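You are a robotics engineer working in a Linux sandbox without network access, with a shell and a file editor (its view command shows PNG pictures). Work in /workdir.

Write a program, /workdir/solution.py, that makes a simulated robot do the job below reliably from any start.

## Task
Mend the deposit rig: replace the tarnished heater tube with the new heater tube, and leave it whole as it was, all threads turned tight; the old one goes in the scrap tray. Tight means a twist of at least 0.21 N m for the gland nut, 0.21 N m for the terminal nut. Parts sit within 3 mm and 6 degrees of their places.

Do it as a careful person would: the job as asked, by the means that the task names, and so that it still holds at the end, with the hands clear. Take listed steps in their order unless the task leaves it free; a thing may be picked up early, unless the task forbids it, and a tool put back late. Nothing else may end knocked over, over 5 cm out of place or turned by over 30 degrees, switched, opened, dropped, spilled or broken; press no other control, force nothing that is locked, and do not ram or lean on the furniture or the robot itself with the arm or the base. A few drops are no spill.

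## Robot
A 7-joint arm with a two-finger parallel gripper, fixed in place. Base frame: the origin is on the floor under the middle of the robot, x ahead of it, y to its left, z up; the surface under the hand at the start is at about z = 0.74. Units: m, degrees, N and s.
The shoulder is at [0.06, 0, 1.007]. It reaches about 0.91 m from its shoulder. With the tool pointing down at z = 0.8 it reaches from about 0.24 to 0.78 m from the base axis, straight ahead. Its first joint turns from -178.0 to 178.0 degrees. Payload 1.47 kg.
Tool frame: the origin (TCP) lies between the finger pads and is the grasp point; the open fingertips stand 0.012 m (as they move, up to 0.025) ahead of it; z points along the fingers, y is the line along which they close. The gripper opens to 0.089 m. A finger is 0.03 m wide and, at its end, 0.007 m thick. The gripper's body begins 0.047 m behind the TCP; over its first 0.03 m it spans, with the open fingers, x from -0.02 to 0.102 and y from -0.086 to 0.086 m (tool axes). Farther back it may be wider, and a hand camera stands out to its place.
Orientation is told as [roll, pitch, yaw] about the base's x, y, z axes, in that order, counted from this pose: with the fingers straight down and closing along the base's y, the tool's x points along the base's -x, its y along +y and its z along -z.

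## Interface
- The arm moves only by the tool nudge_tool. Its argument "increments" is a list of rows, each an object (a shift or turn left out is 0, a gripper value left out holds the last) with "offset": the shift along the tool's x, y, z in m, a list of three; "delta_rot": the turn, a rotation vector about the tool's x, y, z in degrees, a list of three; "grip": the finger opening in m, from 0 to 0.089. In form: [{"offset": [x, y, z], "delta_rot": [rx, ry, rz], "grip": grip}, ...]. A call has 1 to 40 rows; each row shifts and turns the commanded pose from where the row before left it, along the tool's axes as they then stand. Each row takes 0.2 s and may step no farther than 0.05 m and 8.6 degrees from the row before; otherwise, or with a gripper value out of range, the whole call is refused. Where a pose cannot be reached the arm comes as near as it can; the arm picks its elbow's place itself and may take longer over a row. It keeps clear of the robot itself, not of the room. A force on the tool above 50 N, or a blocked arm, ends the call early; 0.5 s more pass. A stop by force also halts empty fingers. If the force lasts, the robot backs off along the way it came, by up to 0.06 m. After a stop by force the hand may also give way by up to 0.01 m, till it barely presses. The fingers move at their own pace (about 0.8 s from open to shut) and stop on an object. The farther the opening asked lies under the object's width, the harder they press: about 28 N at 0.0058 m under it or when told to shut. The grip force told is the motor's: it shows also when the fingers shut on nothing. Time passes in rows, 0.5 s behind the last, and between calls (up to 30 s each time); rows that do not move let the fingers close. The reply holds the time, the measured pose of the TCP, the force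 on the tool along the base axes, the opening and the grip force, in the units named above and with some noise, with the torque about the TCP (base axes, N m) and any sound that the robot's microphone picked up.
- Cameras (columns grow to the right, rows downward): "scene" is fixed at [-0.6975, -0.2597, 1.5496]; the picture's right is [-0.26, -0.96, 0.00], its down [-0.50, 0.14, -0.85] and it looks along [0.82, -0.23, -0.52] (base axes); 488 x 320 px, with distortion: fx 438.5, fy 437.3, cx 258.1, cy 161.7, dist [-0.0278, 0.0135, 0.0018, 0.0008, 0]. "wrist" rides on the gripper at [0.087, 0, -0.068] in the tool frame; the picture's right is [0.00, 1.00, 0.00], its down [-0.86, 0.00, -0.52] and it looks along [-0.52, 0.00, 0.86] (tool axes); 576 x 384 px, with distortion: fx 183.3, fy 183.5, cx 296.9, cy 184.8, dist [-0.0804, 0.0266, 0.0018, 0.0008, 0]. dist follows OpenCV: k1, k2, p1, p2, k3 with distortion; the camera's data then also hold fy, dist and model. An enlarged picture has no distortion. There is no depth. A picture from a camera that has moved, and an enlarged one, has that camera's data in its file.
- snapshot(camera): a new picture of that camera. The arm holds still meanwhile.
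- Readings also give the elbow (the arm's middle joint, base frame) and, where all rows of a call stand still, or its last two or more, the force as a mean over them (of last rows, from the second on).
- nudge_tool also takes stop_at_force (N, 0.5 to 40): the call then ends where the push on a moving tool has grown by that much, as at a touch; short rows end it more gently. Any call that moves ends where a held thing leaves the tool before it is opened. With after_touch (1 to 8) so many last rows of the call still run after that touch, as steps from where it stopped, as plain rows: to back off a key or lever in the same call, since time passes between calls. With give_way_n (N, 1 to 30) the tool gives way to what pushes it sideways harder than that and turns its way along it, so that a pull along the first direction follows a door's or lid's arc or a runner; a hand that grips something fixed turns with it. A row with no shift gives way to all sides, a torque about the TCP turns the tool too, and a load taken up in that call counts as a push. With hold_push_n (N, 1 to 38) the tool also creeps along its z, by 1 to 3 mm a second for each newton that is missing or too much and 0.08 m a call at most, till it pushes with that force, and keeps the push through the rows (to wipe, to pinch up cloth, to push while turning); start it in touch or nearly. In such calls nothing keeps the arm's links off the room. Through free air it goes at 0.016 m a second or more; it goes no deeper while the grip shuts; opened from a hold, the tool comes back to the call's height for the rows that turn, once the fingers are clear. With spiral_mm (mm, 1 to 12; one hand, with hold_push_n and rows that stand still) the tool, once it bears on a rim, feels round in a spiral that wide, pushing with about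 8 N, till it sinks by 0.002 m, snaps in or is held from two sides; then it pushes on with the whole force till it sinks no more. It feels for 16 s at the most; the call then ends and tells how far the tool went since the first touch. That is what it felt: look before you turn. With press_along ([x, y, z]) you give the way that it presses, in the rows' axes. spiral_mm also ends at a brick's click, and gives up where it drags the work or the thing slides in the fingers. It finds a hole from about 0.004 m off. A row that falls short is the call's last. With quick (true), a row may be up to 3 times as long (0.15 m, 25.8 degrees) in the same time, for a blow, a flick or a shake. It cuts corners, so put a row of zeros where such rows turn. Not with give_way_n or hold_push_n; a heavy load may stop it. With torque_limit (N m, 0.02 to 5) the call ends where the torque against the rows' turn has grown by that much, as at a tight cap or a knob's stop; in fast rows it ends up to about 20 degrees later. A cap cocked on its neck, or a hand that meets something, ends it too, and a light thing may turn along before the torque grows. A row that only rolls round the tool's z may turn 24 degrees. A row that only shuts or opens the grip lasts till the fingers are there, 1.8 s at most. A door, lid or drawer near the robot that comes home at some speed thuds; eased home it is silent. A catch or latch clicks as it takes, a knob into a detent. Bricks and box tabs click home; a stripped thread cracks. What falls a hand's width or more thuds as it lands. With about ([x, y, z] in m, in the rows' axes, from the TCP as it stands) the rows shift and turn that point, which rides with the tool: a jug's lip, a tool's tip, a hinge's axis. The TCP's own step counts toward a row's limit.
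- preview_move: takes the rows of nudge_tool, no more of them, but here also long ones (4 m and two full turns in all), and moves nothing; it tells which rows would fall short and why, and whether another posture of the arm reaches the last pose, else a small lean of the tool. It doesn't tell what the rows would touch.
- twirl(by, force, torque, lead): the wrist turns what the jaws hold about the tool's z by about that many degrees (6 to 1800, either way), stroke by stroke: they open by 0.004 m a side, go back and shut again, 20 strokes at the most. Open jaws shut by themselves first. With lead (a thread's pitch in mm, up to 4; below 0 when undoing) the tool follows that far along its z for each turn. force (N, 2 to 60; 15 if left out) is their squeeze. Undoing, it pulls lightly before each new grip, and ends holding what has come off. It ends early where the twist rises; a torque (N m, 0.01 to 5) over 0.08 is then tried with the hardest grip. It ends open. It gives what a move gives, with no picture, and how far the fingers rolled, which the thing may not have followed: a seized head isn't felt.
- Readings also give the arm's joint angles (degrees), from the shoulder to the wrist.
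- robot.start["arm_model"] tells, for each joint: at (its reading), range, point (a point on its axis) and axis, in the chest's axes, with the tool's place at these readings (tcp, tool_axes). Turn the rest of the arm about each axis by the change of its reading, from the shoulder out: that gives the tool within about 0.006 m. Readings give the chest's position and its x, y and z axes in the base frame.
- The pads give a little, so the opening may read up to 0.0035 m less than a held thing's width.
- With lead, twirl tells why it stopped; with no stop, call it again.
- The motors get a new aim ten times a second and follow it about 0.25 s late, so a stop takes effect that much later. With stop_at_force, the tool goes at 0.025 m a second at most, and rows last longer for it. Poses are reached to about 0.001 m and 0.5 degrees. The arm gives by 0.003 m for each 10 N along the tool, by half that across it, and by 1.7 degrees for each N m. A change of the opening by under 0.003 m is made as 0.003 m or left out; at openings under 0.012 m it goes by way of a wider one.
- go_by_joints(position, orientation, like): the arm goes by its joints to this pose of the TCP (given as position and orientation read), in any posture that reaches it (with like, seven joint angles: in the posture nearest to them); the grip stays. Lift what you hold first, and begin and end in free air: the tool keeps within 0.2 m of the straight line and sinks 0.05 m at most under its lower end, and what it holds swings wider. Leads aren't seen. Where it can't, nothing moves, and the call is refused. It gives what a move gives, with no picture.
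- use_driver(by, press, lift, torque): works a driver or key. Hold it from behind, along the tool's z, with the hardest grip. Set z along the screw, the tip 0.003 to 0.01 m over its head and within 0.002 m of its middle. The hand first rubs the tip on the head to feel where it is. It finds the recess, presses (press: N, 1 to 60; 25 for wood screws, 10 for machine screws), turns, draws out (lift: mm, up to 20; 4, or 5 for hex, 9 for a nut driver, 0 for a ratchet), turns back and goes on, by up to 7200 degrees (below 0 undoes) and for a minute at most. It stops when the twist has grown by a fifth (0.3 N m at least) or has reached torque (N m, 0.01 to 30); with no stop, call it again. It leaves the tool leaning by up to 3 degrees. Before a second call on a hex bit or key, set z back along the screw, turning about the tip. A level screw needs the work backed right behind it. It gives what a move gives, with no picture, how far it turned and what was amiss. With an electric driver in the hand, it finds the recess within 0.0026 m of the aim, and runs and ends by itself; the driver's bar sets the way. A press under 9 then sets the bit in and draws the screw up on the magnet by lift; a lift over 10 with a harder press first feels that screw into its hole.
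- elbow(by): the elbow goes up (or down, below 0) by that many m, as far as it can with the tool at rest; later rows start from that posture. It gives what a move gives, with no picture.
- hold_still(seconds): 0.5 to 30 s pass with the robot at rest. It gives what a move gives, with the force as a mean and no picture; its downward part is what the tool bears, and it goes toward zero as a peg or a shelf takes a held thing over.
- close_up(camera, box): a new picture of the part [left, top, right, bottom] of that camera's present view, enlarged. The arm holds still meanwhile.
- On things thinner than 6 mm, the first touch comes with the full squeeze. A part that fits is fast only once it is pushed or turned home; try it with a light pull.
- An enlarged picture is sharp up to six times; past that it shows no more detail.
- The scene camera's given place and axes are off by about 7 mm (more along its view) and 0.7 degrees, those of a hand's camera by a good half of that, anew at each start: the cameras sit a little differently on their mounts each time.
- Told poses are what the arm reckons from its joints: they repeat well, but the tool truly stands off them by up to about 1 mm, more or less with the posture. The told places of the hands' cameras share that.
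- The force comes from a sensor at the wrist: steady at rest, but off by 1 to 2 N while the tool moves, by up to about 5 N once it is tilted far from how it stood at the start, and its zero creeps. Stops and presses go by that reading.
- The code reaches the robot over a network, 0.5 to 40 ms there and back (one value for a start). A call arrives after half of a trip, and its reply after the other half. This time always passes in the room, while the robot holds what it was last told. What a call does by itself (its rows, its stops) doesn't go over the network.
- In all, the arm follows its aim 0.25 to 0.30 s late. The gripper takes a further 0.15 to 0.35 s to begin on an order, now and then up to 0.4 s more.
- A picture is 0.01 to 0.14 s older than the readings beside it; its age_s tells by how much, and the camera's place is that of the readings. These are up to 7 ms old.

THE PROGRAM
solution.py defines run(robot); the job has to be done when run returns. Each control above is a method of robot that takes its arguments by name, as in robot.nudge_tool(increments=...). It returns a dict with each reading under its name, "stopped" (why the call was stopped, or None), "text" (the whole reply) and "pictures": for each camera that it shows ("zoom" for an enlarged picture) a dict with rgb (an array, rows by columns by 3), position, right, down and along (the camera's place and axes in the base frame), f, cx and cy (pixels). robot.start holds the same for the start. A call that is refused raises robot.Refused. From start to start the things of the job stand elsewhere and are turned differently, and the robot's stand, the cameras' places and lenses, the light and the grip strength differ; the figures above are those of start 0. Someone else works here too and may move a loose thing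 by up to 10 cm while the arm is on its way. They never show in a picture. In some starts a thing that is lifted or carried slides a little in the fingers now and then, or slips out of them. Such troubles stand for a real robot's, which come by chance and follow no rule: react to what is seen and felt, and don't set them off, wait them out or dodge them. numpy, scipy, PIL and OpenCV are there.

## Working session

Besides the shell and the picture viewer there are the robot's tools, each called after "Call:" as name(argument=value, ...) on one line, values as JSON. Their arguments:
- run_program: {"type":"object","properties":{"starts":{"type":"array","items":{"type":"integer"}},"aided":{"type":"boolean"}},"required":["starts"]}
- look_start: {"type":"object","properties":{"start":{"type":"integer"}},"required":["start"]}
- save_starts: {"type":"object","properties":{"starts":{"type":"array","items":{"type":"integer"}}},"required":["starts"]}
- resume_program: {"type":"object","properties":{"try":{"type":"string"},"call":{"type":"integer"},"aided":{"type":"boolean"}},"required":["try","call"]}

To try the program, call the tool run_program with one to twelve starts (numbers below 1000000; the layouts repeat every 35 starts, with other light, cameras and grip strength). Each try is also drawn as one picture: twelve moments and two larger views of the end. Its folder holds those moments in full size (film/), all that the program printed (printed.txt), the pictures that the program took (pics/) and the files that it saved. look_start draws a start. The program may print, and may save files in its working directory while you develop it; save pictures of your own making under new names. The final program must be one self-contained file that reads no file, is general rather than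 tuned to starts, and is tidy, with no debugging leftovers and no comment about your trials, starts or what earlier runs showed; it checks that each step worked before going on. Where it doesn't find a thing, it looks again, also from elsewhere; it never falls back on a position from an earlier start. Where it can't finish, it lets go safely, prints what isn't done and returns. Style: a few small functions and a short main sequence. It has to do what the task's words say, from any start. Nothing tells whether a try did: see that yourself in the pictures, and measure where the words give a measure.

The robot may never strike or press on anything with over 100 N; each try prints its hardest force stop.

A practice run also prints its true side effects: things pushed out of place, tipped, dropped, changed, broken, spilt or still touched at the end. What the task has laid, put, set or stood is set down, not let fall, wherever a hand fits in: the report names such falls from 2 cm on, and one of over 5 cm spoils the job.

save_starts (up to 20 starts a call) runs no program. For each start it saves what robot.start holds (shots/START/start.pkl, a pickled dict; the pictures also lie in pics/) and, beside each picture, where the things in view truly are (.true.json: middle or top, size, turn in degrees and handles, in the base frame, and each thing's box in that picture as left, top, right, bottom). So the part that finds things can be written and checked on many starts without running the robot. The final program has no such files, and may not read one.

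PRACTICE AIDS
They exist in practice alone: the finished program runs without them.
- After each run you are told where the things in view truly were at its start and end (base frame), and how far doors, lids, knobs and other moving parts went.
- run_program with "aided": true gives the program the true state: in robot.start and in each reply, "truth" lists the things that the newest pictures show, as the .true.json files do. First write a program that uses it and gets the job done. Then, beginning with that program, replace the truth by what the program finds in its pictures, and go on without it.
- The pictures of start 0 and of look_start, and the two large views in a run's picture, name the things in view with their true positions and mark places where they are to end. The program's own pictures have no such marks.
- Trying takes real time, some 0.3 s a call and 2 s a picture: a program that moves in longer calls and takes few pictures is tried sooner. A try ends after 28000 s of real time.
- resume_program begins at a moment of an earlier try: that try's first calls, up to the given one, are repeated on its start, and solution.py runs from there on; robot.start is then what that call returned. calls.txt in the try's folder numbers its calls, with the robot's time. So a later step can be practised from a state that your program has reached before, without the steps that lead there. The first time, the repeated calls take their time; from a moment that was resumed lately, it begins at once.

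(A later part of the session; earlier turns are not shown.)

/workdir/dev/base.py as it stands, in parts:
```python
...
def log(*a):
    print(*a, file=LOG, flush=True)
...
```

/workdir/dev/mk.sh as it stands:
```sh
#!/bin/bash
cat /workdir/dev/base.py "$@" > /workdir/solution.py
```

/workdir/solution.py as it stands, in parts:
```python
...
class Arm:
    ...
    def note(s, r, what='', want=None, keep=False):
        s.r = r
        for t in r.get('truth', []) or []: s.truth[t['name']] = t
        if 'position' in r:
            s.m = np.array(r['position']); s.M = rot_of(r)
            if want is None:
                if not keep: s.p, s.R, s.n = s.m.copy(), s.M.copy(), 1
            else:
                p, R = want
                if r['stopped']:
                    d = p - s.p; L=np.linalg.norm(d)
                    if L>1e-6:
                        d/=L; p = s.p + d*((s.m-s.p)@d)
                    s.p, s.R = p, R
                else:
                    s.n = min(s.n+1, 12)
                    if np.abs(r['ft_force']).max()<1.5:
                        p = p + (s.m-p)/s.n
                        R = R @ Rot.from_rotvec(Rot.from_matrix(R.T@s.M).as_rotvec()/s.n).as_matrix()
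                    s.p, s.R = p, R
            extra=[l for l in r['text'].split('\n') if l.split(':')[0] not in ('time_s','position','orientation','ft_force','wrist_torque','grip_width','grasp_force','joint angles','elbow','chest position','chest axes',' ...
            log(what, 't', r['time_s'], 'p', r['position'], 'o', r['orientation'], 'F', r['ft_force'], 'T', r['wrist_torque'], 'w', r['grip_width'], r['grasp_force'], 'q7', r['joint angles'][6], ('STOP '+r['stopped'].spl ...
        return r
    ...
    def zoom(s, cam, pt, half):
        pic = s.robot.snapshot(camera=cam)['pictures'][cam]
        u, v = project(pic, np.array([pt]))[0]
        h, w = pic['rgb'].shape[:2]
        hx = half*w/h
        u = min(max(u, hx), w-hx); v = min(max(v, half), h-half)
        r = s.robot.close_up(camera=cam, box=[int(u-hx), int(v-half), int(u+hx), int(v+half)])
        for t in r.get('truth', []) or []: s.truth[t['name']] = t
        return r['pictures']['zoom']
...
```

View /workdir/pics/s.png

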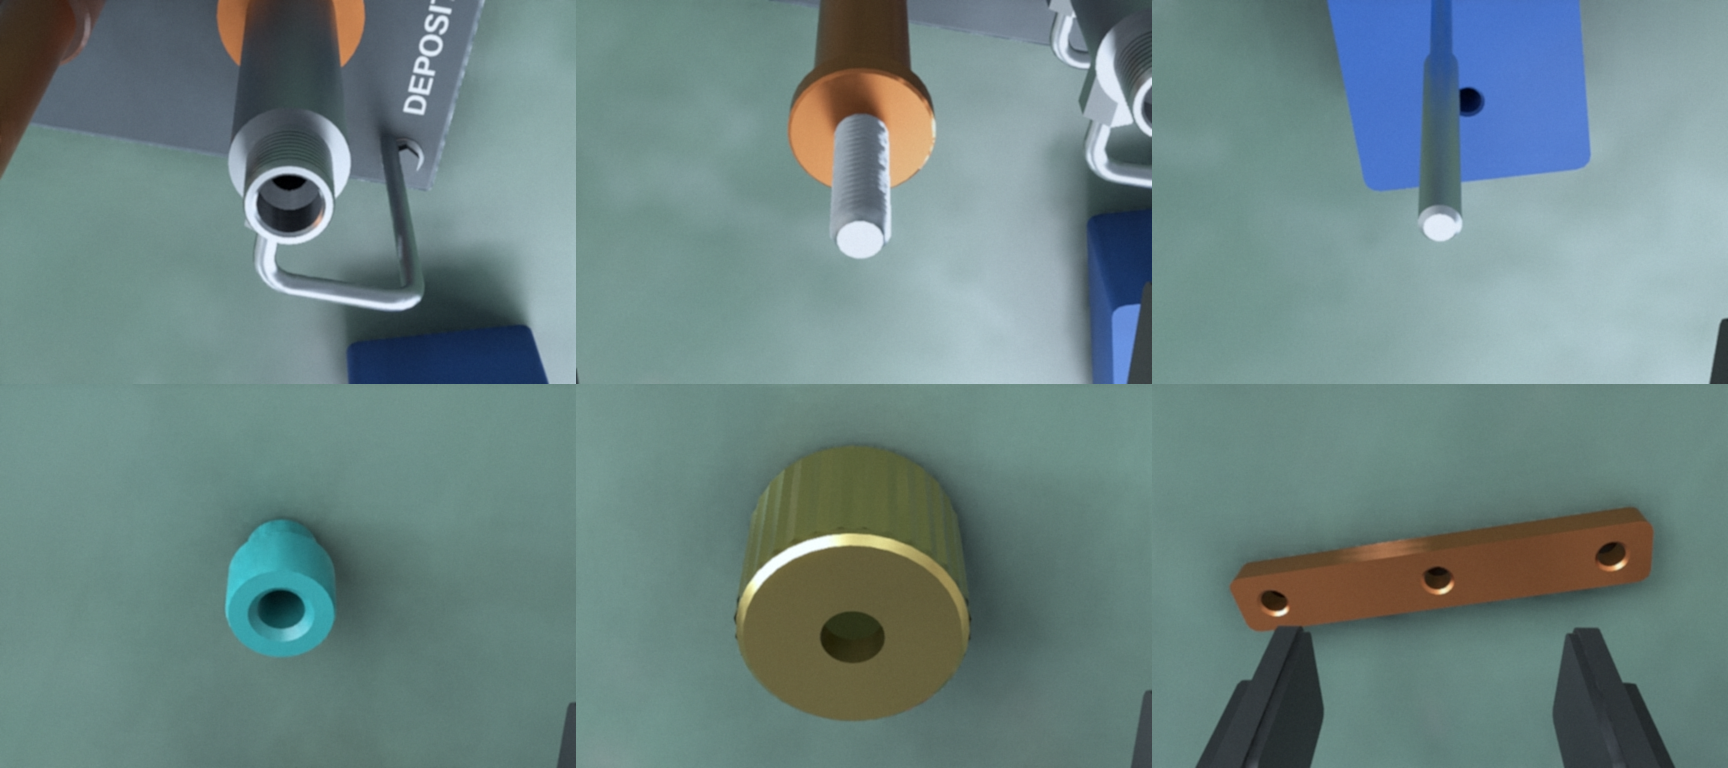

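```bash
cd /workdir; cat > dev/vis0.py <<'EOF'
import numpy as np, cv2, pickle
from scipy.spatial.transform import Rotation as Rot
from scipy.optimize import least_squares
MOUNT=np.array([0.0865,0,-0.068]); MOUNT_AXES=np.array([[0,1,0],[-0.856,0,-0.517],[-0.517,0,0.856]]).T
def rotv(v): return Rot.from_rotvec(v).as_matrix()
class View:
    def __init__(s,pic,tcp,fix=np.zeros(6)):
        s.pic=pic; s.told=np.column_stack([pic['right'],pic['down'],pic['along']])
        s.told=Rot.from_matrix(s.told).as_matrix()
        s.tcp=np.array(tcp); s.mend(fix)
        im=cv2.GaussianBlur(np.log(pic['rgb'].astype(np.float32)+25),(0,0),1.0)
        s.gx=cv2.Sobel(im,-1,1,0,scale=1/8); s.gy=cv2.Sobel(im,-1,0,1,scale=1/8)
    def mend(s,fix):
        s.eye=s.tcp+s.told@(MOUNT_AXES.T@MOUNT+fix[:3]); s.axes=s.told@rotv(fix[3:])
    def project(s,P):
        d=(P-s.eye)@s.axes
        return d[...,:2]/d[...,2:]*s.pic['f']+[s.pic['cx'],s.pic['cy']]
    def strength(s,uv,n):
        m=uv.reshape(-1,uv.shape[-2],2).astype(np.float32)
        gx=cv2.remap(s.gx,m,None,cv2.INTER_LINEAR).reshape(uv.shape[:-1]+(3,)); gy=cv2.remap(s.gy,m,None,cv2.INTER_LINEAR).reshape(uv.shape[:-1]+(3,))
        nx,ny=n[...,0:1],n[...,1:2]
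        return np.maximum(0,np.linalg.norm(gx*nx+gy*ny,axis=-1)-0.5*np.linalg.norm(gx*ny-gy*nx,axis=-1))
def turned(outline,rings,walls):
    zs,rs=np.array(outline,float).T/1000
    def edges(eye):
        P=[];T=[];I=[]
        for k,(z,r) in enumerate(np.array(rings,float)/1000):
            a=np.linspace(0,2*np.pi,int(24+r*3000),endpoint=False)
            P.append(np.c_[r*np.cos(a),r*np.sin(a),0*a+z]);T.append(np.c_[-np.sin(a),np.cos(a),0*a]);I+= [k]*len(a)
        for k,(z0,z1,r) in enumerate(np.array(walls,float).reshape(-1,3)/1000):
            z=np.linspace(z0,z1,int(4+(z1-z0)*400))
            for sg in (-1,1):
                a=np.arctan2(eye[1],eye[0])+sg*np.arccos(min(1,r/np.hypot(*eye[:2])))
                P.append(np.c_[0*z+r*np.cos(a),0*z+r*np.sin(a),z]);T.append(np.tile([0,0,1.],(len(z),1)));I+=[100+k]*len(z)
        P=np.vstack(P);T=np.vstack(T);I=np.array(I)
        d=eye-P; d/=np.linalg.norm(d,axis=1,keepdims=True)
        Q=P[:,None]+d[:,None]*np.geomspace(0.001,0.05,20)[:,None]
        hid=(np.hypot(Q[...,0],Q[...,1])<np.interp(Q[...,2],zs,rs,left=0,right=0)-0.0002).any(1)
        edges.ids=I[~hid]
        return P[~hid],T[~hid]
    return edges
def outline(view,shape,p,R):
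    P,T=shape(R.T@(view.eye-p))
    uv=view.project(p+P@R.T); t=view.project(p+(P+T*1e-4)@R.T)-uv
    t/=np.linalg.norm(t,axis=1,keepdims=True)+1e-12
    return P,uv,np.c_[-t[:,1],t[:,0]]
def search(view,shape,p,R,reach):
    for k in range(3):
        P,uv,n=outline(view,shape,p,R)
        scale=view.pic['f']/((p-view.eye)@view.axes[:,2])
        g=np.linspace(-reach,reach,int(np.clip(2*reach*scale/2.0,15,121))|1)
        D=np.stack(np.meshgrid(g,g,[0.]),-1).reshape(-1,3)
        st=view.strength(view.project(p+(P@R.T)[None]+D[:,None]),n)
        sc=(st/(st+0.03)).mean(1); p=p+D[sc.argmax()]; reach=1.5*(g[1]-g[0])
    return p,sc.max()
def matches(view,shape,p,R,w):
    P,uv,n=outline(view,shape,p,R)
    t=np.arange(-w,w+0.01,0.25)
    st=view.strength(uv[:,None]+n[:,None]*t[:,None],n[:,None])
    peak=np.zeros_like(st); peak[:,1:-1]=np.where((st[:,1:-1]>=st[:,:-2])&(st[:,1:-1]>st[:,2:]),st[:,1:-1],0)
    q=peak/(peak+0.03)
    k=(q*np.exp(-0.5*(t/w)**2)).argmax(1); q=q[np.arange(len(k)),k]
    return P,uv+n*t[k,None],n,q,t[k]
def draw(view,shape,p,R,im=None):
    im=view.pic['rgb'].copy() if im is None else im
    for u in outline(view,shape,p,R)[1]: cv2.circle(im,(int(u[0]*16),int(u[1]*16)),12,(255,255,0),-1,cv2.LINE_AA,4)
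    return im
EOF
cat > dev/t1.py <<'EOF'
from vis0 import *
from PIL import Image
A=pickle.load(open('../data/s3_rig.pkl','rb'));B=pickle.load(open('../data/s3_parts.pkl','rb'))
NUT=dict(outline=[(0,9.8),(2.99,9.8),(3,14),(16,14),(17,13)],rings=[(17,4.2),(17,13),(16,14),(3,14)],walls=[(3,16,14)])
I=np.eye(3)
def dims(views,spec,p,fix,freecam,freep=(1,1,0),name=''):
    rings=np.array(spec['rings'],float); walls=np.array(spec['walls'],float).reshape(-1,3)
    for w in (5,3,3,2):
        sh=turned(spec['outline'],rings,walls); M=[]
        for v in views:
            v.mend(fix); M.append(matches(v,sh,p,I,w)+(sh.ids,))
        nr=len(rings); nw=len(walls)
        def res(x):
            out=[]
            for v,(P,uv,n,q,t,ids) in zip(views,M):
                v.mend(fix+x[:6]*1e-3*freecam)
                P=P.copy(); rad=P[:,:2]/np.linalg.norm(P[:,:2],axis=1,keepdims=True)
                for k in range(nr):
                    P[ids==k,2]+=x[9+2*k]*1e-3; P[ids==k,:2]+=rad[ids==k]*x[10+2*k]*1e-3
                for k in range(nw): P[ids==100+k,:2]+=rad[ids==100+k]*x[9+2*nr+k]*1e-3
                out.append(q*((v.project(p+x[6:9]*1e-3*np.array(freep)+P)-uv)*n).sum(1))
            return np.concatenate(out+[x*0.2,x[9:10]*(100 if freep[2] or freecam else 0)])
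        x=least_squares(res,np.zeros(9+2*nr+nw),loss='soft_l1',f_scale=0.5).x
        fix=fix+x[:6]*1e-3*freecam; p=p+x[6:9]*1e-3*np.array(freep); rings+=x[9:9+2*nr].reshape(-1,2); walls[:,2]+=x[9+2*nr:]
    print(name,'p',np.round(p,5),'rings',np.round(rings,2).tolist(),'walls',np.round(walls,2).tolist(),'rms',np.round([np.median(np.abs(m[4])) for m in M],2))
    return fix,p,turned(spec['outline'],rings,walls)
V=[View(s['pic'],s['p']) for s in A[:12:2]]
sh=turned(**NUT); p0=np.array([0.665,0.07,0.9]); fix=np.zeros(6)
for it in range(2):
    px=[]
    for v in V:
        v.mend(fix); p,sc=search(v,sh,p0,I,0.012 if it==0 else 0.002); px.append(v.project(p+[0,0,0.017])); print(np.round(p,5),round(sc,2))
    def res(x):
        out=[]
        for v,u in zip(V,px): v.mend(x[:6]); out+=list(v.project(np.r_[x[6:8],0.917])-u)
        return np.r_[out,x[:3]/0.004,x[3:6]/0.007]
    r=least_squares(res,np.r_[fix,p0[:2]],x_scale=1e-3); fix=r.x[:6]; p0[:2]=r.x[6:8]; print(np.round(r.x,5),np.round(r.fun,1))
V.append(View(A[12]['pic'],A[12]['p'],fix))
fix,p0,sh=dims(V[:6],NUT,p0,fix,1,name='nut'); print(fix)
ims=[draw(V[0],sh,p0,I)]; V[6].mend(fix); ims.append(draw(V[6],sh,p0,I))
SP={'gland':(dict(outline=[(0,14),(1,15),(23.8,15),(25,13.8)],rings=[(25,3.75),(25,13.8),(23.8,15),(0.5,15)],walls=[(1,23,15)]),[0.46,0.02,0.74]),
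'bush':(dict(outline=[(0,4.6),(1,5.3),(7.99,5.3),(8,7.5),(17,7.5)],rings=[(17,7.5),(17,4.6),(15.8,3.4),(8,7.5),(0.5,5.3)],walls=[(8,17,7.5)]),[0.461,0.089,0.74]),
'neck':(dict(outline=[(-40,11),(-16,11),(-15.99,7.75),(0,7.75)],rings=[(0,5.6),(0,7.3),(-16,11)],walls=[(-15,-1,7.75),(-40,-16,11)]),[0.61,0.07,0.865]),
'stud':(dict(outline=[(-5,11),(0,11),(0.01,4),(22.5,4),(23.5,3)],rings=[(23.5,3),(0,10.5),(-5,11)],walls=[(2,22,4)]),[0.665,0.07,0.89]),
'tube':(dict(outline=[(-100,2),(-50,2),(-48,3),(-0.9,3),(0,2.1)],rings=[(0,2.1),(-0.9,3),(-48,3)],walls=[(-46,-2,3),(-70,-52,2)]),[0.536,0.196,0.905]),
}
for k,(spec,p) in SP.items():
    W=[View(s['pic'],s['p'],fix) for s in B if s['tag']==k]; sh=turned(**spec)
    ps=[search(v,sh,np.array(p),I,0.003) for v in W]; print(k,[(np.round(q*1000,2).tolist(),round(sc,2)) for q,sc in ps])
    _,p,sh=dims(W,spec,np.mean([q for q,_ in ps],0),fix,0,freep=(1,1,1),name=k)
    ims.append(draw(W[0],sh,p,I))
    for s in B:
        if s['tag']==k+'side': ims.append(draw(View(s['pic'],s['p'],fix),sh,p,I))
ims=[i[:,96:480] for i in ims]
Image.fromarray(np.vstack([np.hstack(ims[i:i+5]) for i in (0,5)])).save('../pics/s.png')
EOF
cd dev; time python3 t1.py
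```

```text
[0.66224 0.07194 0.9    ] 0.59
[0.66578 0.07301 0.9    ] 0.58
[0.66557 0.07309 0.9    ] 0.68
[0.66239 0.07152 0.9    ] 0.7
[0.6635  0.06812 0.9    ] 0.75
[0.66324 0.06824 0.9    ] 0.63
[ 0.00164 -0.00176 -0.00083  0.0015  -0.0028  -0.00206  0.66456  0.07061] [ 0.3  0.2 -0.4 -0.2  0.1 -0.5 -0.5  1.   0.2 -0.5  0.2 -0.1  0.4 -0.4
 -0.2  0.2 -0.4 -0.3]
[0.66449 0.07063 0.9    ] 0.62
[0.66445 0.07072 0.9    ] 0.62
[0.66459 0.0707  0.9    ] 0.69
[0.66472 0.07052 0.9    ] 0.71
[0.66451 0.07049 0.9    ] 0.75
[0.66451 0.07056 0.9    ] 0.67
[ 0.00158 -0.00182 -0.00068  0.00136 -0.00253 -0.0019   0.66453  0.07062] [ 0.3  0.1 -0.5 -0.2  0.3 -0.4 -0.5  0.9  0.1 -0.6  0.3  0.1  0.4 -0.5
 -0.2  0.2 -0.4 -0.3]
nut p [0.66454 0.07059 0.9    ] rings [[17.0, 4.31], [17.08, 13.12], [15.98, 14.14], [3.39, 14.44]] walls [[3.0, 16.0, 14.47]] rms [0.5 0.5 0.5 1.  0.5 0.5]
[ 0.00194821 -0.00110945  0.00052773  0.00625553 -0.00474978  0.00252654]
gland [([459.66, 20.49, 740.0], np.float64(0.65)), ([459.46, 19.92, 740.0], np.float64(0.74))]
gland p [0.4595  0.02021 0.73966] rings [[25.0, 4.11], [25.03, 14.15], [23.84, 15.16], [1.52, 15.46]] walls [[1.0, 23.0, 15.48]] rms [0.5 0.5]
bush [([460.64, 89.29, 740.0], np.float64(0.66)), ([460.44, 88.94, 740.0], np.float64(0.71))]
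bush p [0.46051 0.08915 0.7397 ] rings [[17.0, 7.2], [17.32, 4.38], [15.8, 3.4], [7.92, 7.57], [1.16, 5.4]] walls [[8.0, 17.0, 7.51]] rms [0.5 0.5]
neck [([609.59, 70.03, 865.0], np.float64(0.81)), ([610.06, 70.21, 865.0], np.float64(0.7)), ([609.8, 70.75, 865.0], np.float64(0.65))]
neck p [0.60957 0.0703  0.86368] rings [[-0.0, 5.5], [0.83, 7.47], [-15.26, 11.1]] walls [[-15.0, -1.0, 7.83], [-40.0, -16.0, 10.99]] rms [0.5 0.5 0.5]
stud [([664.36, 70.3, 890.0], np.float64(0.6)), ([664.41, 70.57, 890.0], np.float64(0.57)), ([664.64, 70.4, 890.0], np.float64(0.66))]
stud p [0.66451 0.07051 0.89061] rings [[23.5, 3.08], [-0.51, 10.68], [-5.86, 11.03]] walls [[2.0, 22.0, 4.13]] rms [1.12 1.   1.  ]
tube [([535.3, 196.41, 905.0], np.float64(0.73)), ([535.4, 196.2, 905.0], np.float64(0.69)), ([535.48, 196.44, 905.0], np.float64(0.59))]
tube p [0.53538 0.19625 0.90515] rings [[-0.0, 2.25], [-1.26, 3.06], [-48.16, 3.03]] walls [[-46.0, -2.0, 3.01], [-70.0, -52.0, 1.95]] rms [0.75 0.5  0.75]
real	0m3.296s
user	0m3.813s
sys	0m0.328s
```

View /workdir/pics/s.png

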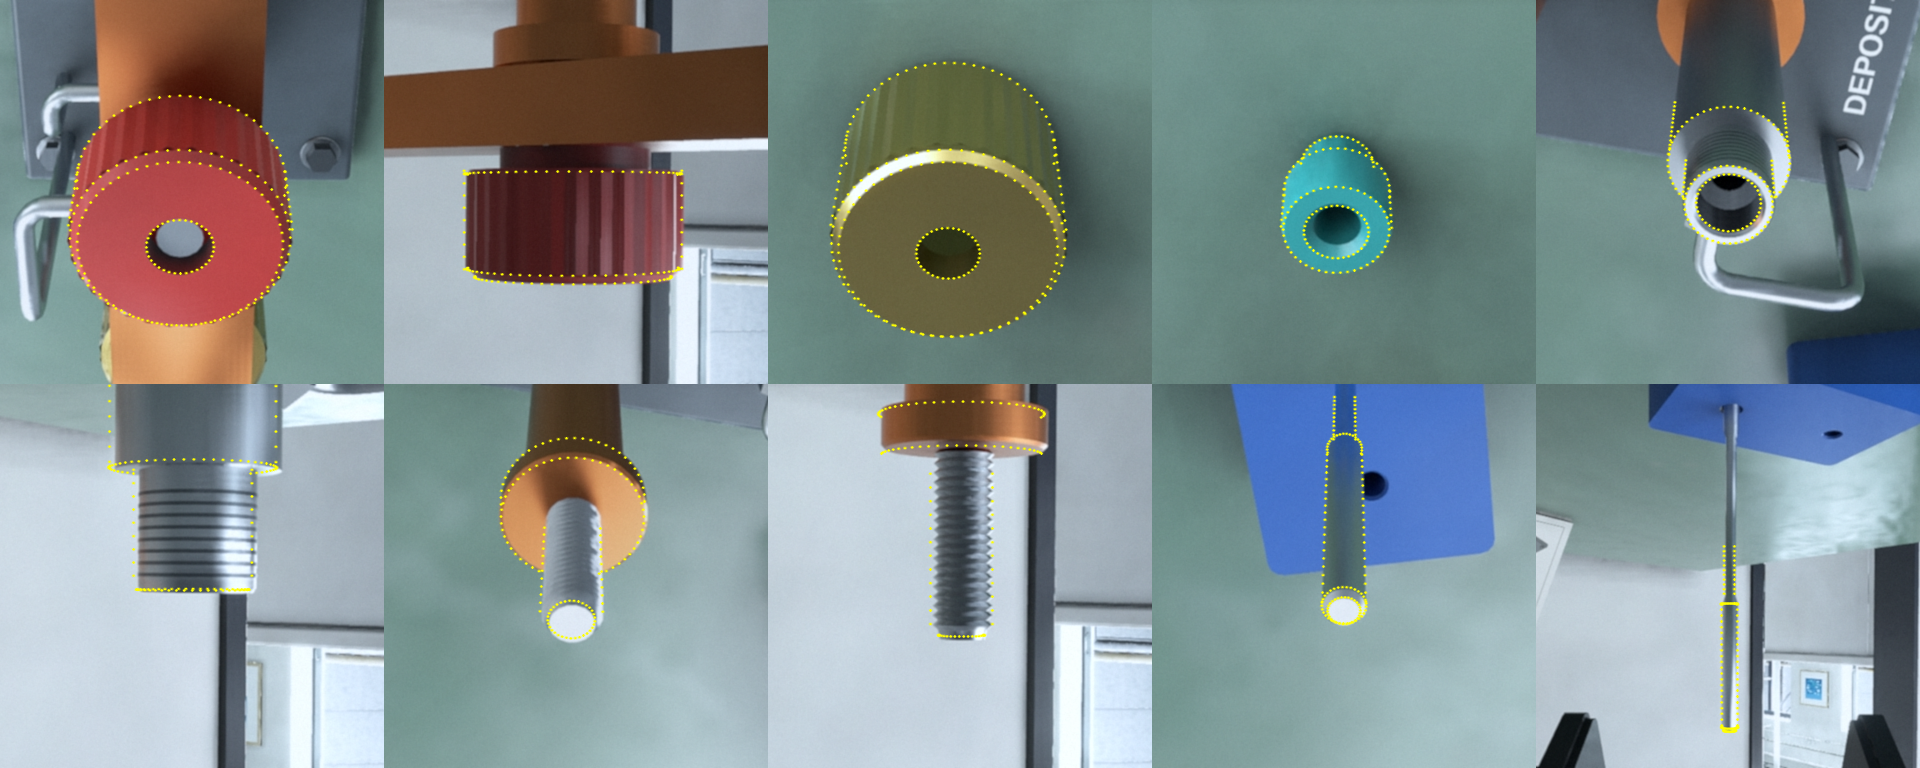

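```bash
cd /workdir
cat > dev/p1_motion.py <<'EOF'
"""Replaces the tarnished heater tube of the deposit rig.

The rig is taken apart (terminal nut, bus bar, gland nut, insulator bush, tube) and put together again in the order
of its leaflet. Parts are measured by fitting their outlines to enlarged pictures of the hand camera.
"""
from dataclasses import dataclass

import cv2
import numpy as np
from scipy.optimize import least_squares
from scipy.spatial.transform import Rotation
import pickle, time  # DEV
LOG = open('log.txt', 'w')  # DEV
TRUTH, SHOTS = {}, []  # DEV
def log(*a): print(*[np.round(x, 4).tolist() if isinstance(x, (np.ndarray, float)) else x for x in a], file=LOG, flush=True)  # DEV
def true(name): t = TRUTH.get(name); return t and (t['centre'], t['foot_top_z'], t['yaw'], t['tilt'])  # DEV

TABLE = 0.74
TRAVEL = 0.985                              # height of the TCP at which a held part clears the rig
FINGERTIPS = 0.025                          # ahead of the TCP, with the fingers nearly shut
SHOULDER = np.array([0.06, 0.0, 1.007])
UP = np.array([0.0, 0.0, 1.0])
LEVEL = np.eye(3)


class Trouble(Exception):
    """A step has not worked."""


# ---------------------------------------------------------------- geometry

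def wrap(angle):
    return (angle + 180) % 360 - 180


def turn(axis, angle):
    return Rotation.from_euler(axis, angle, degrees=True).as_matrix()


def heading(vector):
    return np.degrees(np.arctan2(vector[1], vector[0]))


def bearing(point):
    return heading(point - SHOULDER)


def towards(angle):
    return turn('z', angle)[:, 0]


def at_height(point, z):
    return np.array([point[0], point[1], z])


def apart(a, b):
    return np.hypot(a[0] - b[0], a[1] - b[1])


def hand(side, lean=0.0):
    """Tool axes with the fingers down, the camera on that side and the hand leaning towards the camera."""
    return turn('z', side) @ np.diag([1.0, -1.0, -1.0]) @ turn('y', -lean)


def camera_side(axes):
    return heading(axes[:, 1]) + 90


def reach_at(z):
    """How far from the shoulder's axis the upright hand gets at this height."""
    return 0.072 + np.sqrt(0.645 ** 2 - (z + 0.247 - SHOULDER[2]) ** 2)


def within_reach(point):
    return point - towards(bearing(point)) * max(0.0, apart(point, SHOULDER) - reach_at(point[2]))


# ---------------------------------------------------------------- the arm

class Arm:
    """Moves the tool to poses of the base frame.

    `tcp` and `axes` are the measured pose. Rows count from the commanded pose, about which the measured one
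    scatters, so that is kept as a running mean in `aim` and `aim_axes`.
    """

    def __init__(self, robot):
        self.robot = robot
        self.restart(robot.start)

    def read(self, reply, what=''):
        self.reply = reply
        self.tcp = np.array(reply['position'])
        self.axes = turn('xyz', reply['orientation']) @ np.diag([-1.0, 1.0, -1.0])
        self.width = reply['grip_width']
        TRUTH.update({t['name']: t for t in reply.get('truth') or []})  # DEV
        extra = [l for l in reply['text'].split('\n') if l.split(':')[0] not in ('time_s', 'position', 'orientation', 'ft_force', 'wrist_torque', 'grip_width', 'grasp_force', 'joint angles', 'elbow', 'chest position', 'chest axes', 'stopped', 'mean force', "joints allow a turn about the tool's z of") and not l.startswith('stopped in row')]  # DEV
        log('   .', what, 't', reply['time_s'], reply['position'], reply['orientation'], 'F', reply['ft_force'], 'T', reply['wrist_torque'], 'w', reply['grip_width'], reply['grasp_force'], 'q7', reply['joint angles'][6], 'STOP ' + reply['stopped'].split(';')[0] if reply['stopped'] else '', ' | '.join(extra))  # DEV
        return reply

    def restart(self, reply):
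        self.read(reply)
        self.aim, self.aim_axes, self.readings = self.tcp, self.axes, 1
        return reply

    def path(self, point, axes, step):
        """Poses up to the given one, turning the way round that the last joint allows."""
        swing = wrap(camera_side(axes) - camera_side(self.aim_axes))
        roll = self.reply['joint angles'][6] + wrap(bearing(point) - bearing(self.aim)) - swing
        if abs(swing) > 20 and abs(roll) > 180:
            swing += 360 * np.sign(roll)
        tilt = Rotation.from_matrix(self.aim_axes.T @ turn('z', -swing) @ axes).as_rotvec()
        angle = abs(swing) + np.degrees(np.linalg.norm(tilt))
        count = int(np.ceil(max(1, np.linalg.norm(point - self.aim) / step, angle / 8)))
        return [(self.aim + (point - self.aim) * k,
                 turn('z', swing * k) @ self.aim_axes @ Rotation.from_rotvec(tilt * k).as_matrix())
                for k in np.arange(1, count + 1) / count]

    def rows(self, poses):
        starts = [(self.aim, self.aim_axes)] + poses
        return [{'offset': (a.T @ (q - p)).tolist(),
                 'delta_rot': Rotation.from_matrix(a.T @ b).as_rotvec(degrees=True).tolist()}
                for (p, a), (q, b) in zip(starts, poses)]

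    def go(self, point, axes=None, step=0.035, touch=None):
        """Moves in a straight line; False if a touch of `touch` N or anything else has stopped the move."""
        poses = self.path(point, self.aim_axes if axes is None else axes, step)
        limit = {'stop_at_force': touch} if touch else {}
        for first in range(0, len(poses), 40):
            leg = poses[first:first + 40]
            reply = self.read(self.robot.nudge_tool(increments=self.rows(leg), **limit))
            end, end_axes = leg[-1]
            if 'out of reach' in reply['text']:
                self.restart(reply)
                raise Trouble('a pose is out of reach')
            if reply['stopped']:
                self.stop_on_line(end, end_axes)
                return False
            self.aim, self.aim_axes = end, end_axes
            if np.abs(reply['ft_force']).max() < 3:
                self.readings = min(self.readings + 1, 10)
                error = Rotation.from_matrix(end_axes.T @ self.axes).as_rotvec()
                self.aim = end + (self.tcp - end) / self.readings
                self.aim_axes = end_axes @ Rotation.from_rotvec(error / self.readings).as_matrix()
        return True

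    def stop_on_line(self, end, end_axes):
        way = end - self.aim
        if np.linalg.norm(way) < 1e-4 or np.abs(end_axes - self.aim_axes).max() > 0.02:
            self.restart(self.reply)
        else:
            self.aim = self.aim + way * ((self.tcp - self.aim) @ way) / (way @ way)

    def move(self, point, axes=None, step=0.035):
        """A move through free air."""
        if not self.go(point, axes, step):
            raise Trouble('a move was stopped: ' + self.reply['stopped'])

    def travel(self, point, axes, height=TRAVEL):
        """Up, across at that height, and down to the pose."""
        if apart(point, self.aim) > 0.02:
            if self.aim[2] < height - 0.005:
                self.move(within_reach(at_height(self.aim, height)))
            self.move(within_reach(at_height(point, max(height, point[2]))), axes)
        self.move(point, axes)

    def grip(self, width):
        self.read(self.robot.nudge_tool(increments=[{'grip': width}]))

    def rest(self):
        return self.read(self.robot.hold_still(seconds=0.5))

    def twirl(self, **how):
        """Turns a nut for a while and tells why that ended early, if it did."""
        return self.restart(self.robot.twirl(force=20, **how))['stopped'] or ''

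    def unfold(self, point):
        """Takes an easy posture, with the camera outwards and the last joint in the middle of its range."""
        side = bearing(point)
        try:
            self.restart(self.robot.go_by_joints(position=point.tolist(), orientation=[0, 0, wrap(side + 180)],
                                                 like=[side, 0, 0, 90, 0, 90, 0]))
        except self.robot.Refused:
            self.move(point, hand(side))

EOF
cat > dev/p2_vision.py <<'EOF'

# ---------------------------------------------------------------- shapes
# A shape maps the eye's place in the thing's own frame to the points and tangents of the edges seen from there.

def ring(radius, centre):
    angle = np.linspace(0, 2 * np.pi, int(24 + 3000 * radius), endpoint=False)
    cos, sin = np.cos(angle), np.sin(angle)
    return np.c_[cos, sin, 0 * cos] * radius + centre, np.c_[-sin, cos, 0 * cos]


def line(start, end, spacing):
    start, way = np.array(start, float), np.subtract(end, start)
    length = np.linalg.norm(way)
    along = np.linspace(0, 1, int(4 + length / spacing))[:, None]
    return start + along * way, np.tile(way / length, (len(along), 1))


def joined(edges):
    return tuple(np.vstack(part) for part in zip(*edges))


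def turned(profile, rings, walls):
    """A turned part. In mm: profile and rings as (height, radius), walls as (from, to, radius)."""
    heights, radii = np.array(profile).T / 1000
    circles = [ring(radius, height * UP) for height, radius in np.array(rings) / 1000]

    def shape(eye):
        sides = []
        for low, high, radius in np.array(walls) / 1000:
            graze = np.degrees(np.arccos(radius / max(radius, np.hypot(*eye[:2]))))
            for rim in (radius * towards(heading(eye) + graze), radius * towards(heading(eye) - graze)):
                sides.append(line(rim + low * UP, rim + high * UP, 0.0025))
        points, tangents = joined(circles + sides)
        sight = (eye - points) / np.linalg.norm(eye - points, axis=1, keepdims=True)
        probe = points[:, None] + sight[:, None] * np.geomspace(0.001, 0.05, 20)[:, None]
        solid = np.interp(probe[..., 2], heights, radii, left=0, right=0) - 0.0002
        seen = (np.hypot(probe[..., 0], probe[..., 1]) >= solid).all(axis=1)
        return points[seen], tangents[seen]
    return shape


def block(length, width, height, corner, holes=(), solid=True):
    """The top of a block with round corners, its holes as (place along it, radius), and its near lower edges."""
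    length, width, height, corner = np.array([length, width, height, corner]) / 1000

    def shape(eye):
        edges = [ring(radius / 1000, [along / 1000, 0, height]) for along, radius in holes]
        for angle, out, half in ((0, length, width), (90, width, length), (180, length, width), (270, width, length)):
            middle, run = towards(angle) * out / 2, towards(angle + 90) * (half / 2 - corner)
            near = solid and (eye - middle) @ towards(angle) > 0.01
            edges += [line(middle - run + z * UP, middle + run + z * UP, length / 30) for z in [height] + [0] * int(near)]
        return joined(edges)
    return shape


def tube_shape(lowest):
    """A heater tube, thick at its ends, as far as it stands out above `lowest` mm."""
    rings = [(0, 2.2), (1, 3), (48, 3), (113, 3), (160, 3), (161, 2.2)]
    walls = [(2, 46, 3), (52, 109, 1.95), (115, 159, 3)]
    return turned([(0, 2.2), (1, 3), (48, 3), (50, 1.95), (111, 1.95), (113, 3), (160, 3), (161, 2.2)],
                  [r for r in rings if r[0] > lowest and r[0] not in (48, 113)],
                  [(max(low, lowest), high, radius) for low, high, radius in walls if high > lowest])


NUT = turned([(0, 9.8), (3.2, 9.8), (3.3, 14.3), (16, 14.2), (17, 13.1)],
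             [(17, 4.3), (17, 13.1), (16, 14.15), (3.3, 14.4), (0, 9.8), (0, 4.3)], [(4, 15, 14.45)])
GLAND = turned([(0, 14.2), (1.2, 15.3), (23.8, 15.2), (25, 14.1)],
               [(25, 4.1), (25, 14.1), (23.8, 15.15), (1.2, 15.45), (0, 8)], [(2, 23, 15.45)])
BUSH = turned([(0, 4.7), (0.8, 5.4), (7.6, 5.4), (7.7, 7.5), (16.7, 7.5), (17, 7.25)],
              [(17, 7.25), (17, 4.4), (7.7, 7.55), (0.8, 5.4)], [(8.5, 16, 7.5)])
NECK = turned([(-40, 11), (-16, 11), (-15.9, 7.8), (0, 7.6)],
              [(-0.8, 5.5), (0, 7.45), (-16, 11.05)], [(-15, -1, 7.8), (-40, -17, 11)])
STUD = turned([(-5.2, 11), (-0.4, 11), (0, 10.6), (0.1, 4), (23.2, 4), (24.2, 3.05)],
              [(24.2, 3.05), (0, 10.65), (-5.2, 11)], [(2, 22, 4.05)])
TUBE = tube_shape(-1)
TUBE_TOP = tube_shape(124)
BAR = block(134, 22, 10, 4, [(-55, 5.4), (0, 5.4), (55, 5.4)])
HOLDER = block(96, 60, 44, 5, [(-24, 4), (24, 4)])
TRAY = block(218, 98, 22, 14, solid=False)


# ---------------------------------------------------------------- pictures

def tinted(rgb, tint):
    """How much each pixel has that tint, given as a box in (log red/green, log green/blue)."""
    red, green, blue = np.log(cv2.GaussianBlur(rgb.astype(np.float32), (0, 0), 0.7) + 8).transpose(2, 0, 1)
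    (a0, a1), (b0, b1) = tint
    a, b = red - green, green - blue
    return np.clip(np.minimum.reduce([a - a0, a1 - a, b - b0, b1 - b]) / 0.1 + 0.5, 0, 1)


RED = ((0.45, 3.0), (-0.45, 0.3))
COPPER = ((0.22, 1.1), (0.3, 2.0))
BRASS = ((-0.15, 0.28), (0.38, 2.0))
TEAL = ((-3.0, -0.55), (-0.22, 0.25))
BLUE = ((-2.0, -0.2), (-2.0, -0.45))


class View:
    """A picture and the place that it was taken from."""

    def __init__(self, picture, eye=None, axes=None):
        self.rgb = picture['rgb']
        self.eye = np.array(picture['position']) if eye is None else eye
        self.axes = told_axes(picture) if axes is None else axes
        self.focus = np.array([picture['f'], picture.get('fy', picture['f'])])
        self.centre = np.array([picture['cx'], picture['cy']])
        self.dist = picture.get('dist')
        smooth = cv2.GaussianBlur(np.log(self.rgb.astype(np.float32) + 25), (0, 0), 1.0)
        self.slopes = [cv2.Sobel(smooth, -1, dx, 1 - dx, scale=1 / 8) for dx in (1, 0)]

    def project(self, points):
        local = (points - self.eye) @ self.axes
        flat = local[..., :2] / np.maximum(local[..., 2:], 1e-3)
        if self.dist is not None:
            square = np.minimum((flat ** 2).sum(axis=-1, keepdims=True), 9)
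            flat = flat * (1 + self.dist[0] * square + self.dist[1] * square ** 2)
        return flat * self.focus + self.centre

    def scale(self, point):
        return self.focus[0] / ((point - self.eye) @ self.axes[:, 2])

    def outline(self, shape, place, axes):
        """The shape's edge points, their pixels and the edges' normals in the picture."""
        points, tangents = shape(axes.T @ (self.eye - place))
        pixels = self.project(place + points @ axes.T)
        run = self.project(place + (points + 1e-4 * tangents) @ axes.T) - pixels
        run /= np.linalg.norm(run, axis=1, keepdims=True) + 1e-12
        return points, pixels, np.c_[-run[:, 1], run[:, 0]]

    def edginess(self, pixels, normals):
        """From 0 to 1: how clearly edges run through these pixels."""
        dx, dy = (sample(slope, pixels) for slope in self.slopes)
        nx, ny = normals[..., :1].astype(np.float32), normals[..., 1:].astype(np.float32)
        step = np.linalg.norm(dx * nx + dy * ny, axis=-1) - 0.5 * np.linalg.norm(dx * ny - dy * nx, axis=-1)
        step = np.maximum(step, 0)
        return step / (step + 0.03)

    def score(self, shape, place, axes):
        return float(self.edginess(*self.outline(shape, place, axes)[1:]).mean())

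    def patches(self, tint, z, area):
        """Where patches of that tint lie, taken to be at height z, the likeliest for that area first."""
        pitch = 0.002
        steps = np.arange(-0.45, 0.45, pitch)
        grid = np.stack(np.meshgrid(steps, steps, [0.0]), axis=-1)[:, :, 0] + at_height(self.eye, z)
        mask = sample(tinted(self.rgb, tint), self.project(grid)) > 0.5
        count, labels, stats, _ = cv2.connectedComponentsWithStats(mask.astype(np.uint8))
        misfit = np.abs(np.log(stats[:, cv2.CC_STAT_AREA] * pitch ** 2 / area))
        return [grid[labels == k].mean(axis=0) for k in np.argsort(misfit) if k and misfit[k] < 1.6]


def told_axes(picture):
    return Rotation.from_matrix(np.column_stack([picture[k] for k in ('right', 'down', 'along')])).as_matrix()


def sample(image, pixels):
    rows = pixels.reshape(-1, pixels.shape[-2], 2).astype(np.float32)
    return cv2.remap(image, rows, None, cv2.INTER_LINEAR).reshape(pixels.shape[:-1] + image.shape[2:])


def search(view, shape, place, poses, reach, plane=LEVEL[:2]):
    """The best match of a shape, over the given axes and over shifts in a plane: (score, place, axes)."""
    best = (-1.0, place, poses[0])
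    while True:
        steps = np.linspace(-reach, reach, int(np.clip(reach * view.scale(place), 13, 101)) | 1)
        shifts = np.stack(np.meshgrid(steps, steps), axis=-1).reshape(-1, 2) @ plane
        for axes in poses:
            points, _, normals = view.outline(shape, place, axes)
            scores = view.edginess(view.project(place + points @ axes.T + shifts[:, None]), normals).mean(axis=1)
            if scores.max() > best[0]:
                best = (float(scores.max()), place + shifts[scores.argmax()], axes)
        place, reach = best[1], 1.5 * (steps[1] - steps[0])
        if reach * view.scale(place) < 1.5:
            return best


def nearest_edges(view, shape, place, axes, window):
    points, pixels, normals = view.outline(shape, place, axes)
    offsets = np.arange(-window, window + 0.1, 0.25)
    across = view.edginess(pixels[:, None] + normals[:, None] * offsets[:, None], normals[:, None])
    peaks = np.where((across >= np.roll(across, 1, 1)) & (across > np.roll(across, -1, 1)), across, 0)
    peaks[:, [0, -1]] = 0
    pick = (peaks * np.exp(-0.5 * (offsets / window) ** 2)).argmax(axis=1)
    return points, pixels + normals * offsets[pick, None], normals, peaks[np.arange(len(pick)), pick]


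def refine(views, shape, place, axes, leeway, frame=LEVEL, pivot=0.0):
    """Draws a pose onto the pictures' edges: (score, place, axes).

    `leeway` is how far it may be off along (mm) and about (degrees) the frame's axes, 0 where it is known. It turns
    about the point of its own z at `pivot`.
    """
    leeway = np.array(leeway, float)

    def pose(x):
        x = x * leeway
        new_axes = Rotation.from_rotvec(frame @ x[3:], degrees=True).as_matrix() @ axes
        return place + frame @ x[:3] / 1000 + pivot * (axes - new_axes)[:, 2], new_axes

    def misfit(x, found):
        at, turned_to = pose(x)
        return np.concatenate([x] + [weight * ((view.project(at + points @ turned_to.T) - pixels) * normals).sum(axis=1)
                                     for view, (points, pixels, normals, weight) in zip(views, found)])

    x = np.zeros(6)
    for window in (6, 4, 3, 2):
        found = [nearest_edges(view, shape, *pose(x), window) for view in views]
        x = least_squares(misfit, x, args=(found,), loss='soft_l1', f_scale=0.7, max_nfev=15).x
    for view in views: SHOTS.append((view.rgb, view.outline(shape, *pose(x))[1]))  # DEV
    return (float(np.mean([view.score(shape, *pose(x)) for view in views])), *pose(x))


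class HandCamera:
    """Takes enlarged pictures, and corrects them for how the camera sits on its mount."""
    PLACE = np.array([0.0865, 0.0, -0.068])
    AXES = Rotation.from_matrix([[0, -0.856, -0.517], [1, 0, 0], [0, -0.517, 0.856]]).as_matrix()

    def __init__(self, arm):
        self.arm = arm
        self.whole = View(arm.robot.start['pictures']['wrist'])
        self.error = np.zeros(6)

    def pose(self, tcp, axes, error):
        return (tcp + axes @ (self.AXES.T @ self.PLACE + error[:3]),
                axes @ Rotation.from_rotvec(error[3:]).as_matrix())

    def view(self, picture):
        view = View(picture, *self.pose(self.arm.tcp, told_axes(picture), self.error))
        view.tcp, view.told = self.arm.tcp, told_axes(picture)
        view.tool = view.told @ self.AXES.T
        return view

    def overview(self):
        self.arm.rest()
        return self.view(self.arm.robot.snapshot(camera='wrist')['pictures']['wrist'])

    def look(self, point, radius):
        """An enlarged picture that shows that much round the point."""
        self.arm.rest()
        whole = self.whole
        whole.eye, whole.axes = self.pose(self.arm.tcp, self.arm.axes @ self.AXES, self.error)
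        size = np.array(whole.rgb.shape[1::-1])
        half = size / 2 * np.clip(2 * radius * whole.scale(point) / size[1], 1 / 6, 0.9)
        middle = np.clip(whole.project(point), half, size - half)
        reply = self.arm.robot.close_up(camera='wrist', box=[int(k) for k in (*(middle - half), *(middle + half))])
        TRUTH.update({t['name']: t for t in reply.get('truth') or []})  # DEV
        return self.view(reply['pictures']['zoom'])

    def calibrate(self, views, shape, place):
        """Finds the mount's error from views of one fixed thing of known height, and returns where that stands."""
        def remount(error):
            for view in views:
                view.eye, view.axes = self.pose(view.tcp, view.told, error)

        def misfit(x, pixels):
            remount(x[:6])
            seen = [view.project(at_height(x[6:], place[2])) for view in views]
            return np.r_[np.ravel(np.subtract(seen, pixels)), x[:3] / 0.004, x[3:6] / 0.007]

        for reach in (0.018, 0.002):
            pixels = [view.project(search(view, shape, place, [LEVEL], reach)[1]) for view in views]
            fit = least_squares(misfit, np.r_[self.error, place[:2]], args=(pixels,), x_scale=1e-3, loss='soft_l1')
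            self.error, place = fit.x[:6], at_height(fit.x[6:], place[2])
            remount(self.error)
            log('calibrate', self.error, place, np.round(fit.fun[:-6], 1))  # DEV
        if np.median(np.abs(fit.fun[:-6])) > 2:
            raise Trouble('the views of the rig disagree')
        return place


def rig_guesses(view):
    """Where the post may stand and how the rig is turned, by the colours of nuts, bar and post: the best first."""
    red, copper, brass = (cv2.dilate(tinted(view.rgb, tint), np.ones((2, 2))) for tint in (RED, COPPER, BRASS))
    steps = np.arange(-0.85, 0.85, 0.004)
    grid = np.stack(np.meshgrid(steps, steps, [0.0]), axis=-1)[:, :, 0]
    places = grid[(sample(red, view.project(grid + 0.91 * UP)) > 0.5) & (np.linalg.norm(grid, axis=2) < 0.9)]
    guesses = []
    for place in places:
        yaws = bearing(place) + np.arange(-75, 76, 5)
        ways = np.array([towards(yaw) for yaw in yaws])[:, None]

        def share(image, spots):
            along, z = np.array(spots).T[:, :, None]
            return sample(image, view.project(place + ways * along + z * UP)).mean(axis=1)

        scores = (share(red, [(0, 0.905), (0, 0.915), (0.008, 0.912), (-0.008, 0.912)])
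                  + share(copper, [(k, 0.897) for k in (-0.06, -0.042, -0.028, 0.028, 0.042, 0.06)]) * 2
                  + share(copper, [(0, z) for z in (0.8, 0.82, 0.84, 0.86)])
                  + share(brass, [(-0.055, 0.86), (-0.055, 0.87)]))
        guesses.append((scores.max(), at_height(place, TABLE), yaws[scores.argmax()]))
    best = []
    for guess in sorted(guesses, key=lambda g: -g[0]):
        if all(apart(guess[1], other[1]) > 0.05 for other in best):
            best.append(guess)
    return best[:3]

EOF
cat > dev/build.py <<'EOF'
import sys,re
mode=sys.argv[1] if len(sys.argv)>1 else 'dev'
src=''.join(open(f'/workdir/dev/{n}.py').read() for n in ('p1_motion','p2_vision','p3_job'))
if mode=='final':
    src=''.join(l for l in src.splitlines(True) if not l.rstrip().endswith('# DEV')).replace("def read(self, reply, what=''):","def read(self, reply):")
for extra in sys.argv[2:]: src+=open(extra).read()
open('/workdir/solution.py','w').write(src)
EOF
touch dev/p3_job.py; python3 dev/build.py dev; cat > dev/t2.py <<'EOF'
import sys,json,os; sys.path.insert(0,'/workdir'); os.chdir('/tmp')
from solution import *
for i in range(20):
    s=pickle.load(open(f'/workdir/shots/{i}/start.pkl','rb'))
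    t={x['name']:x for c in ('scene','wrist') for x in json.load(open(f'/workdir/shots/{i}/pics/000_{c}.true.json'))['things']}
    P=t['terminal nut']['centre']; y=t['bus bar']['yaw']; t0=time.time()
    print(i,[[(round(float(g[0]),1),int(1000*apart(g[1],P)),int(wrap(g[2]-y))) for g in rig_guesses(View(s['pictures'][c]))] for c in ('scene','wrist')],round(time.time()-t0,1))
EOF
python3 dev/t2.py
```

```text
0 [[(4.9, 32, 0), (1.3, 385, 71), (1.3, 231, 88)], [(5.0, 6, -1), (1.1, 249, 69), (1.1, 208, 90)]] 0.2
1 [[(5.0, 21, 2), (1.2, 132, -42), (1.0, 135, -54)], [(5.0, 5, -5), (2.1, 77, 19), (1.0, 141, -12)]] 0.2
2 [[(5.0, 9, -2), (1.1, 214, -107), (1.1, 237, 51)], [(5.0, 4, -3), (1.0, 227, -14), (1.0, 269, -9)]] 0.1
3 [[(5.0, 10, -8), (1.5, 94, -5), (1.0, 204, -23)], [(4.5, 9, 1), (0.4, 178, 36)]] 0.1
4 [[(5.0, 8, 2), (1.3, 81, 56), (1.2, 282, -85)], [(1.0, 97, -53), (1.0, 143, -27)]] 0.1
5 [[(5.0, 26, -9), (1.6, 134, 97), (1.1, 278, 56)], [(4.9, 5, 0), (1.8, 108, 48), (1.8, 191, 61)]] 0.2
6 [[(5.0, 6, 2), (1.0, 222, -67), (1.0, 226, -57)], [(4.0, 6, 7), (0.8, 135, 5), (0.6, 119, 7)]] 0.1
7 [[(5.0, 18, -3), (1.3, 121, 33), (1.2, 258, 62)], [(4.8, 1, 3), (1.3, 77, -52), (1.2, 140, 35)]] 0.2
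8 [[(5.0, 19, -3), (1.7, 82, -19), (1.3, 216, -58)], [(4.4, 18, 5), (2.1, 74, -24), (1.2, 170, 24)]] 0.2
9 [[(5.0, 9, -10), (1.1, 336, -103), (1.1, 269, -89)], [(5.0, 4, 0), (1.0, 206, -38), (1.0, 149, -45)]] 0.1
10 [[(5.0, 6, -6), (1.5, 95, -49), (1.0, 190, 73)], [(4.7, 2, 3), (2.3, 77, -38), (1.3, 121, 25)]] 0.2
11 [[(5.0, 14, -2), (1.1, 218, -101), (1.0, 175, -28)], [(0.8, 172, -50)]] 0.1
12 [[(4.9, 18, -5), (1.3, 126, -10), (1.0, 222, -39)], [(5.0, 8, 6), (2.0, 70, 18), (1.1, 141, 87)]] 0.1
13 [[(5.0, 19, -6), (1.0, 155, -53), (0.8, 223, -66)], [(4.9, 17, 1), (1.6, 57, 16), (1.4, 138, -32)]] 0.2
14 [[(5.0, 40, -4), (1.5, 164, 40), (1.2, 204, 74)], [(5.0, 10, -1), (1.6, 65, 22), (1.5, 146, -34)]] 0.2
15 [[(4.8, 13, 6), (1.0, 169, 40), (1.0, 237, 36)], [(4.9, 10, 6), (1.0, 223, 24), (0.8, 135, 47)]] 0.1
16 [[(5.0, 16, 4), (1.0, 197, -78), (1.0, 157, 28)], [(5.0, 4, 5), (1.1, 104, 58), (1.0, 158, -37)]] 0.1
17 [[(5.0, 22, 5), (1.0, 351, -101), (1.0, 210, 33)], [(5.0, 9, -7), (1.7, 90, 29), (1.2, 154, -29)]] 0.1
18 [[(5.0, 14, -3), (1.0, 199, 22), (1.0, 252, 12)], [(4.4, 7, 6), (1.0, 235, -4), (1.0, 165, -15)]] 0.1
19 [[(5.0, 12, -10), (1.5, 148, -67), (1.2, 177, -82)], [(4.4, 7, -1), (1.3, 113, -24), (0.7, 159, -35)]] 0.1
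```

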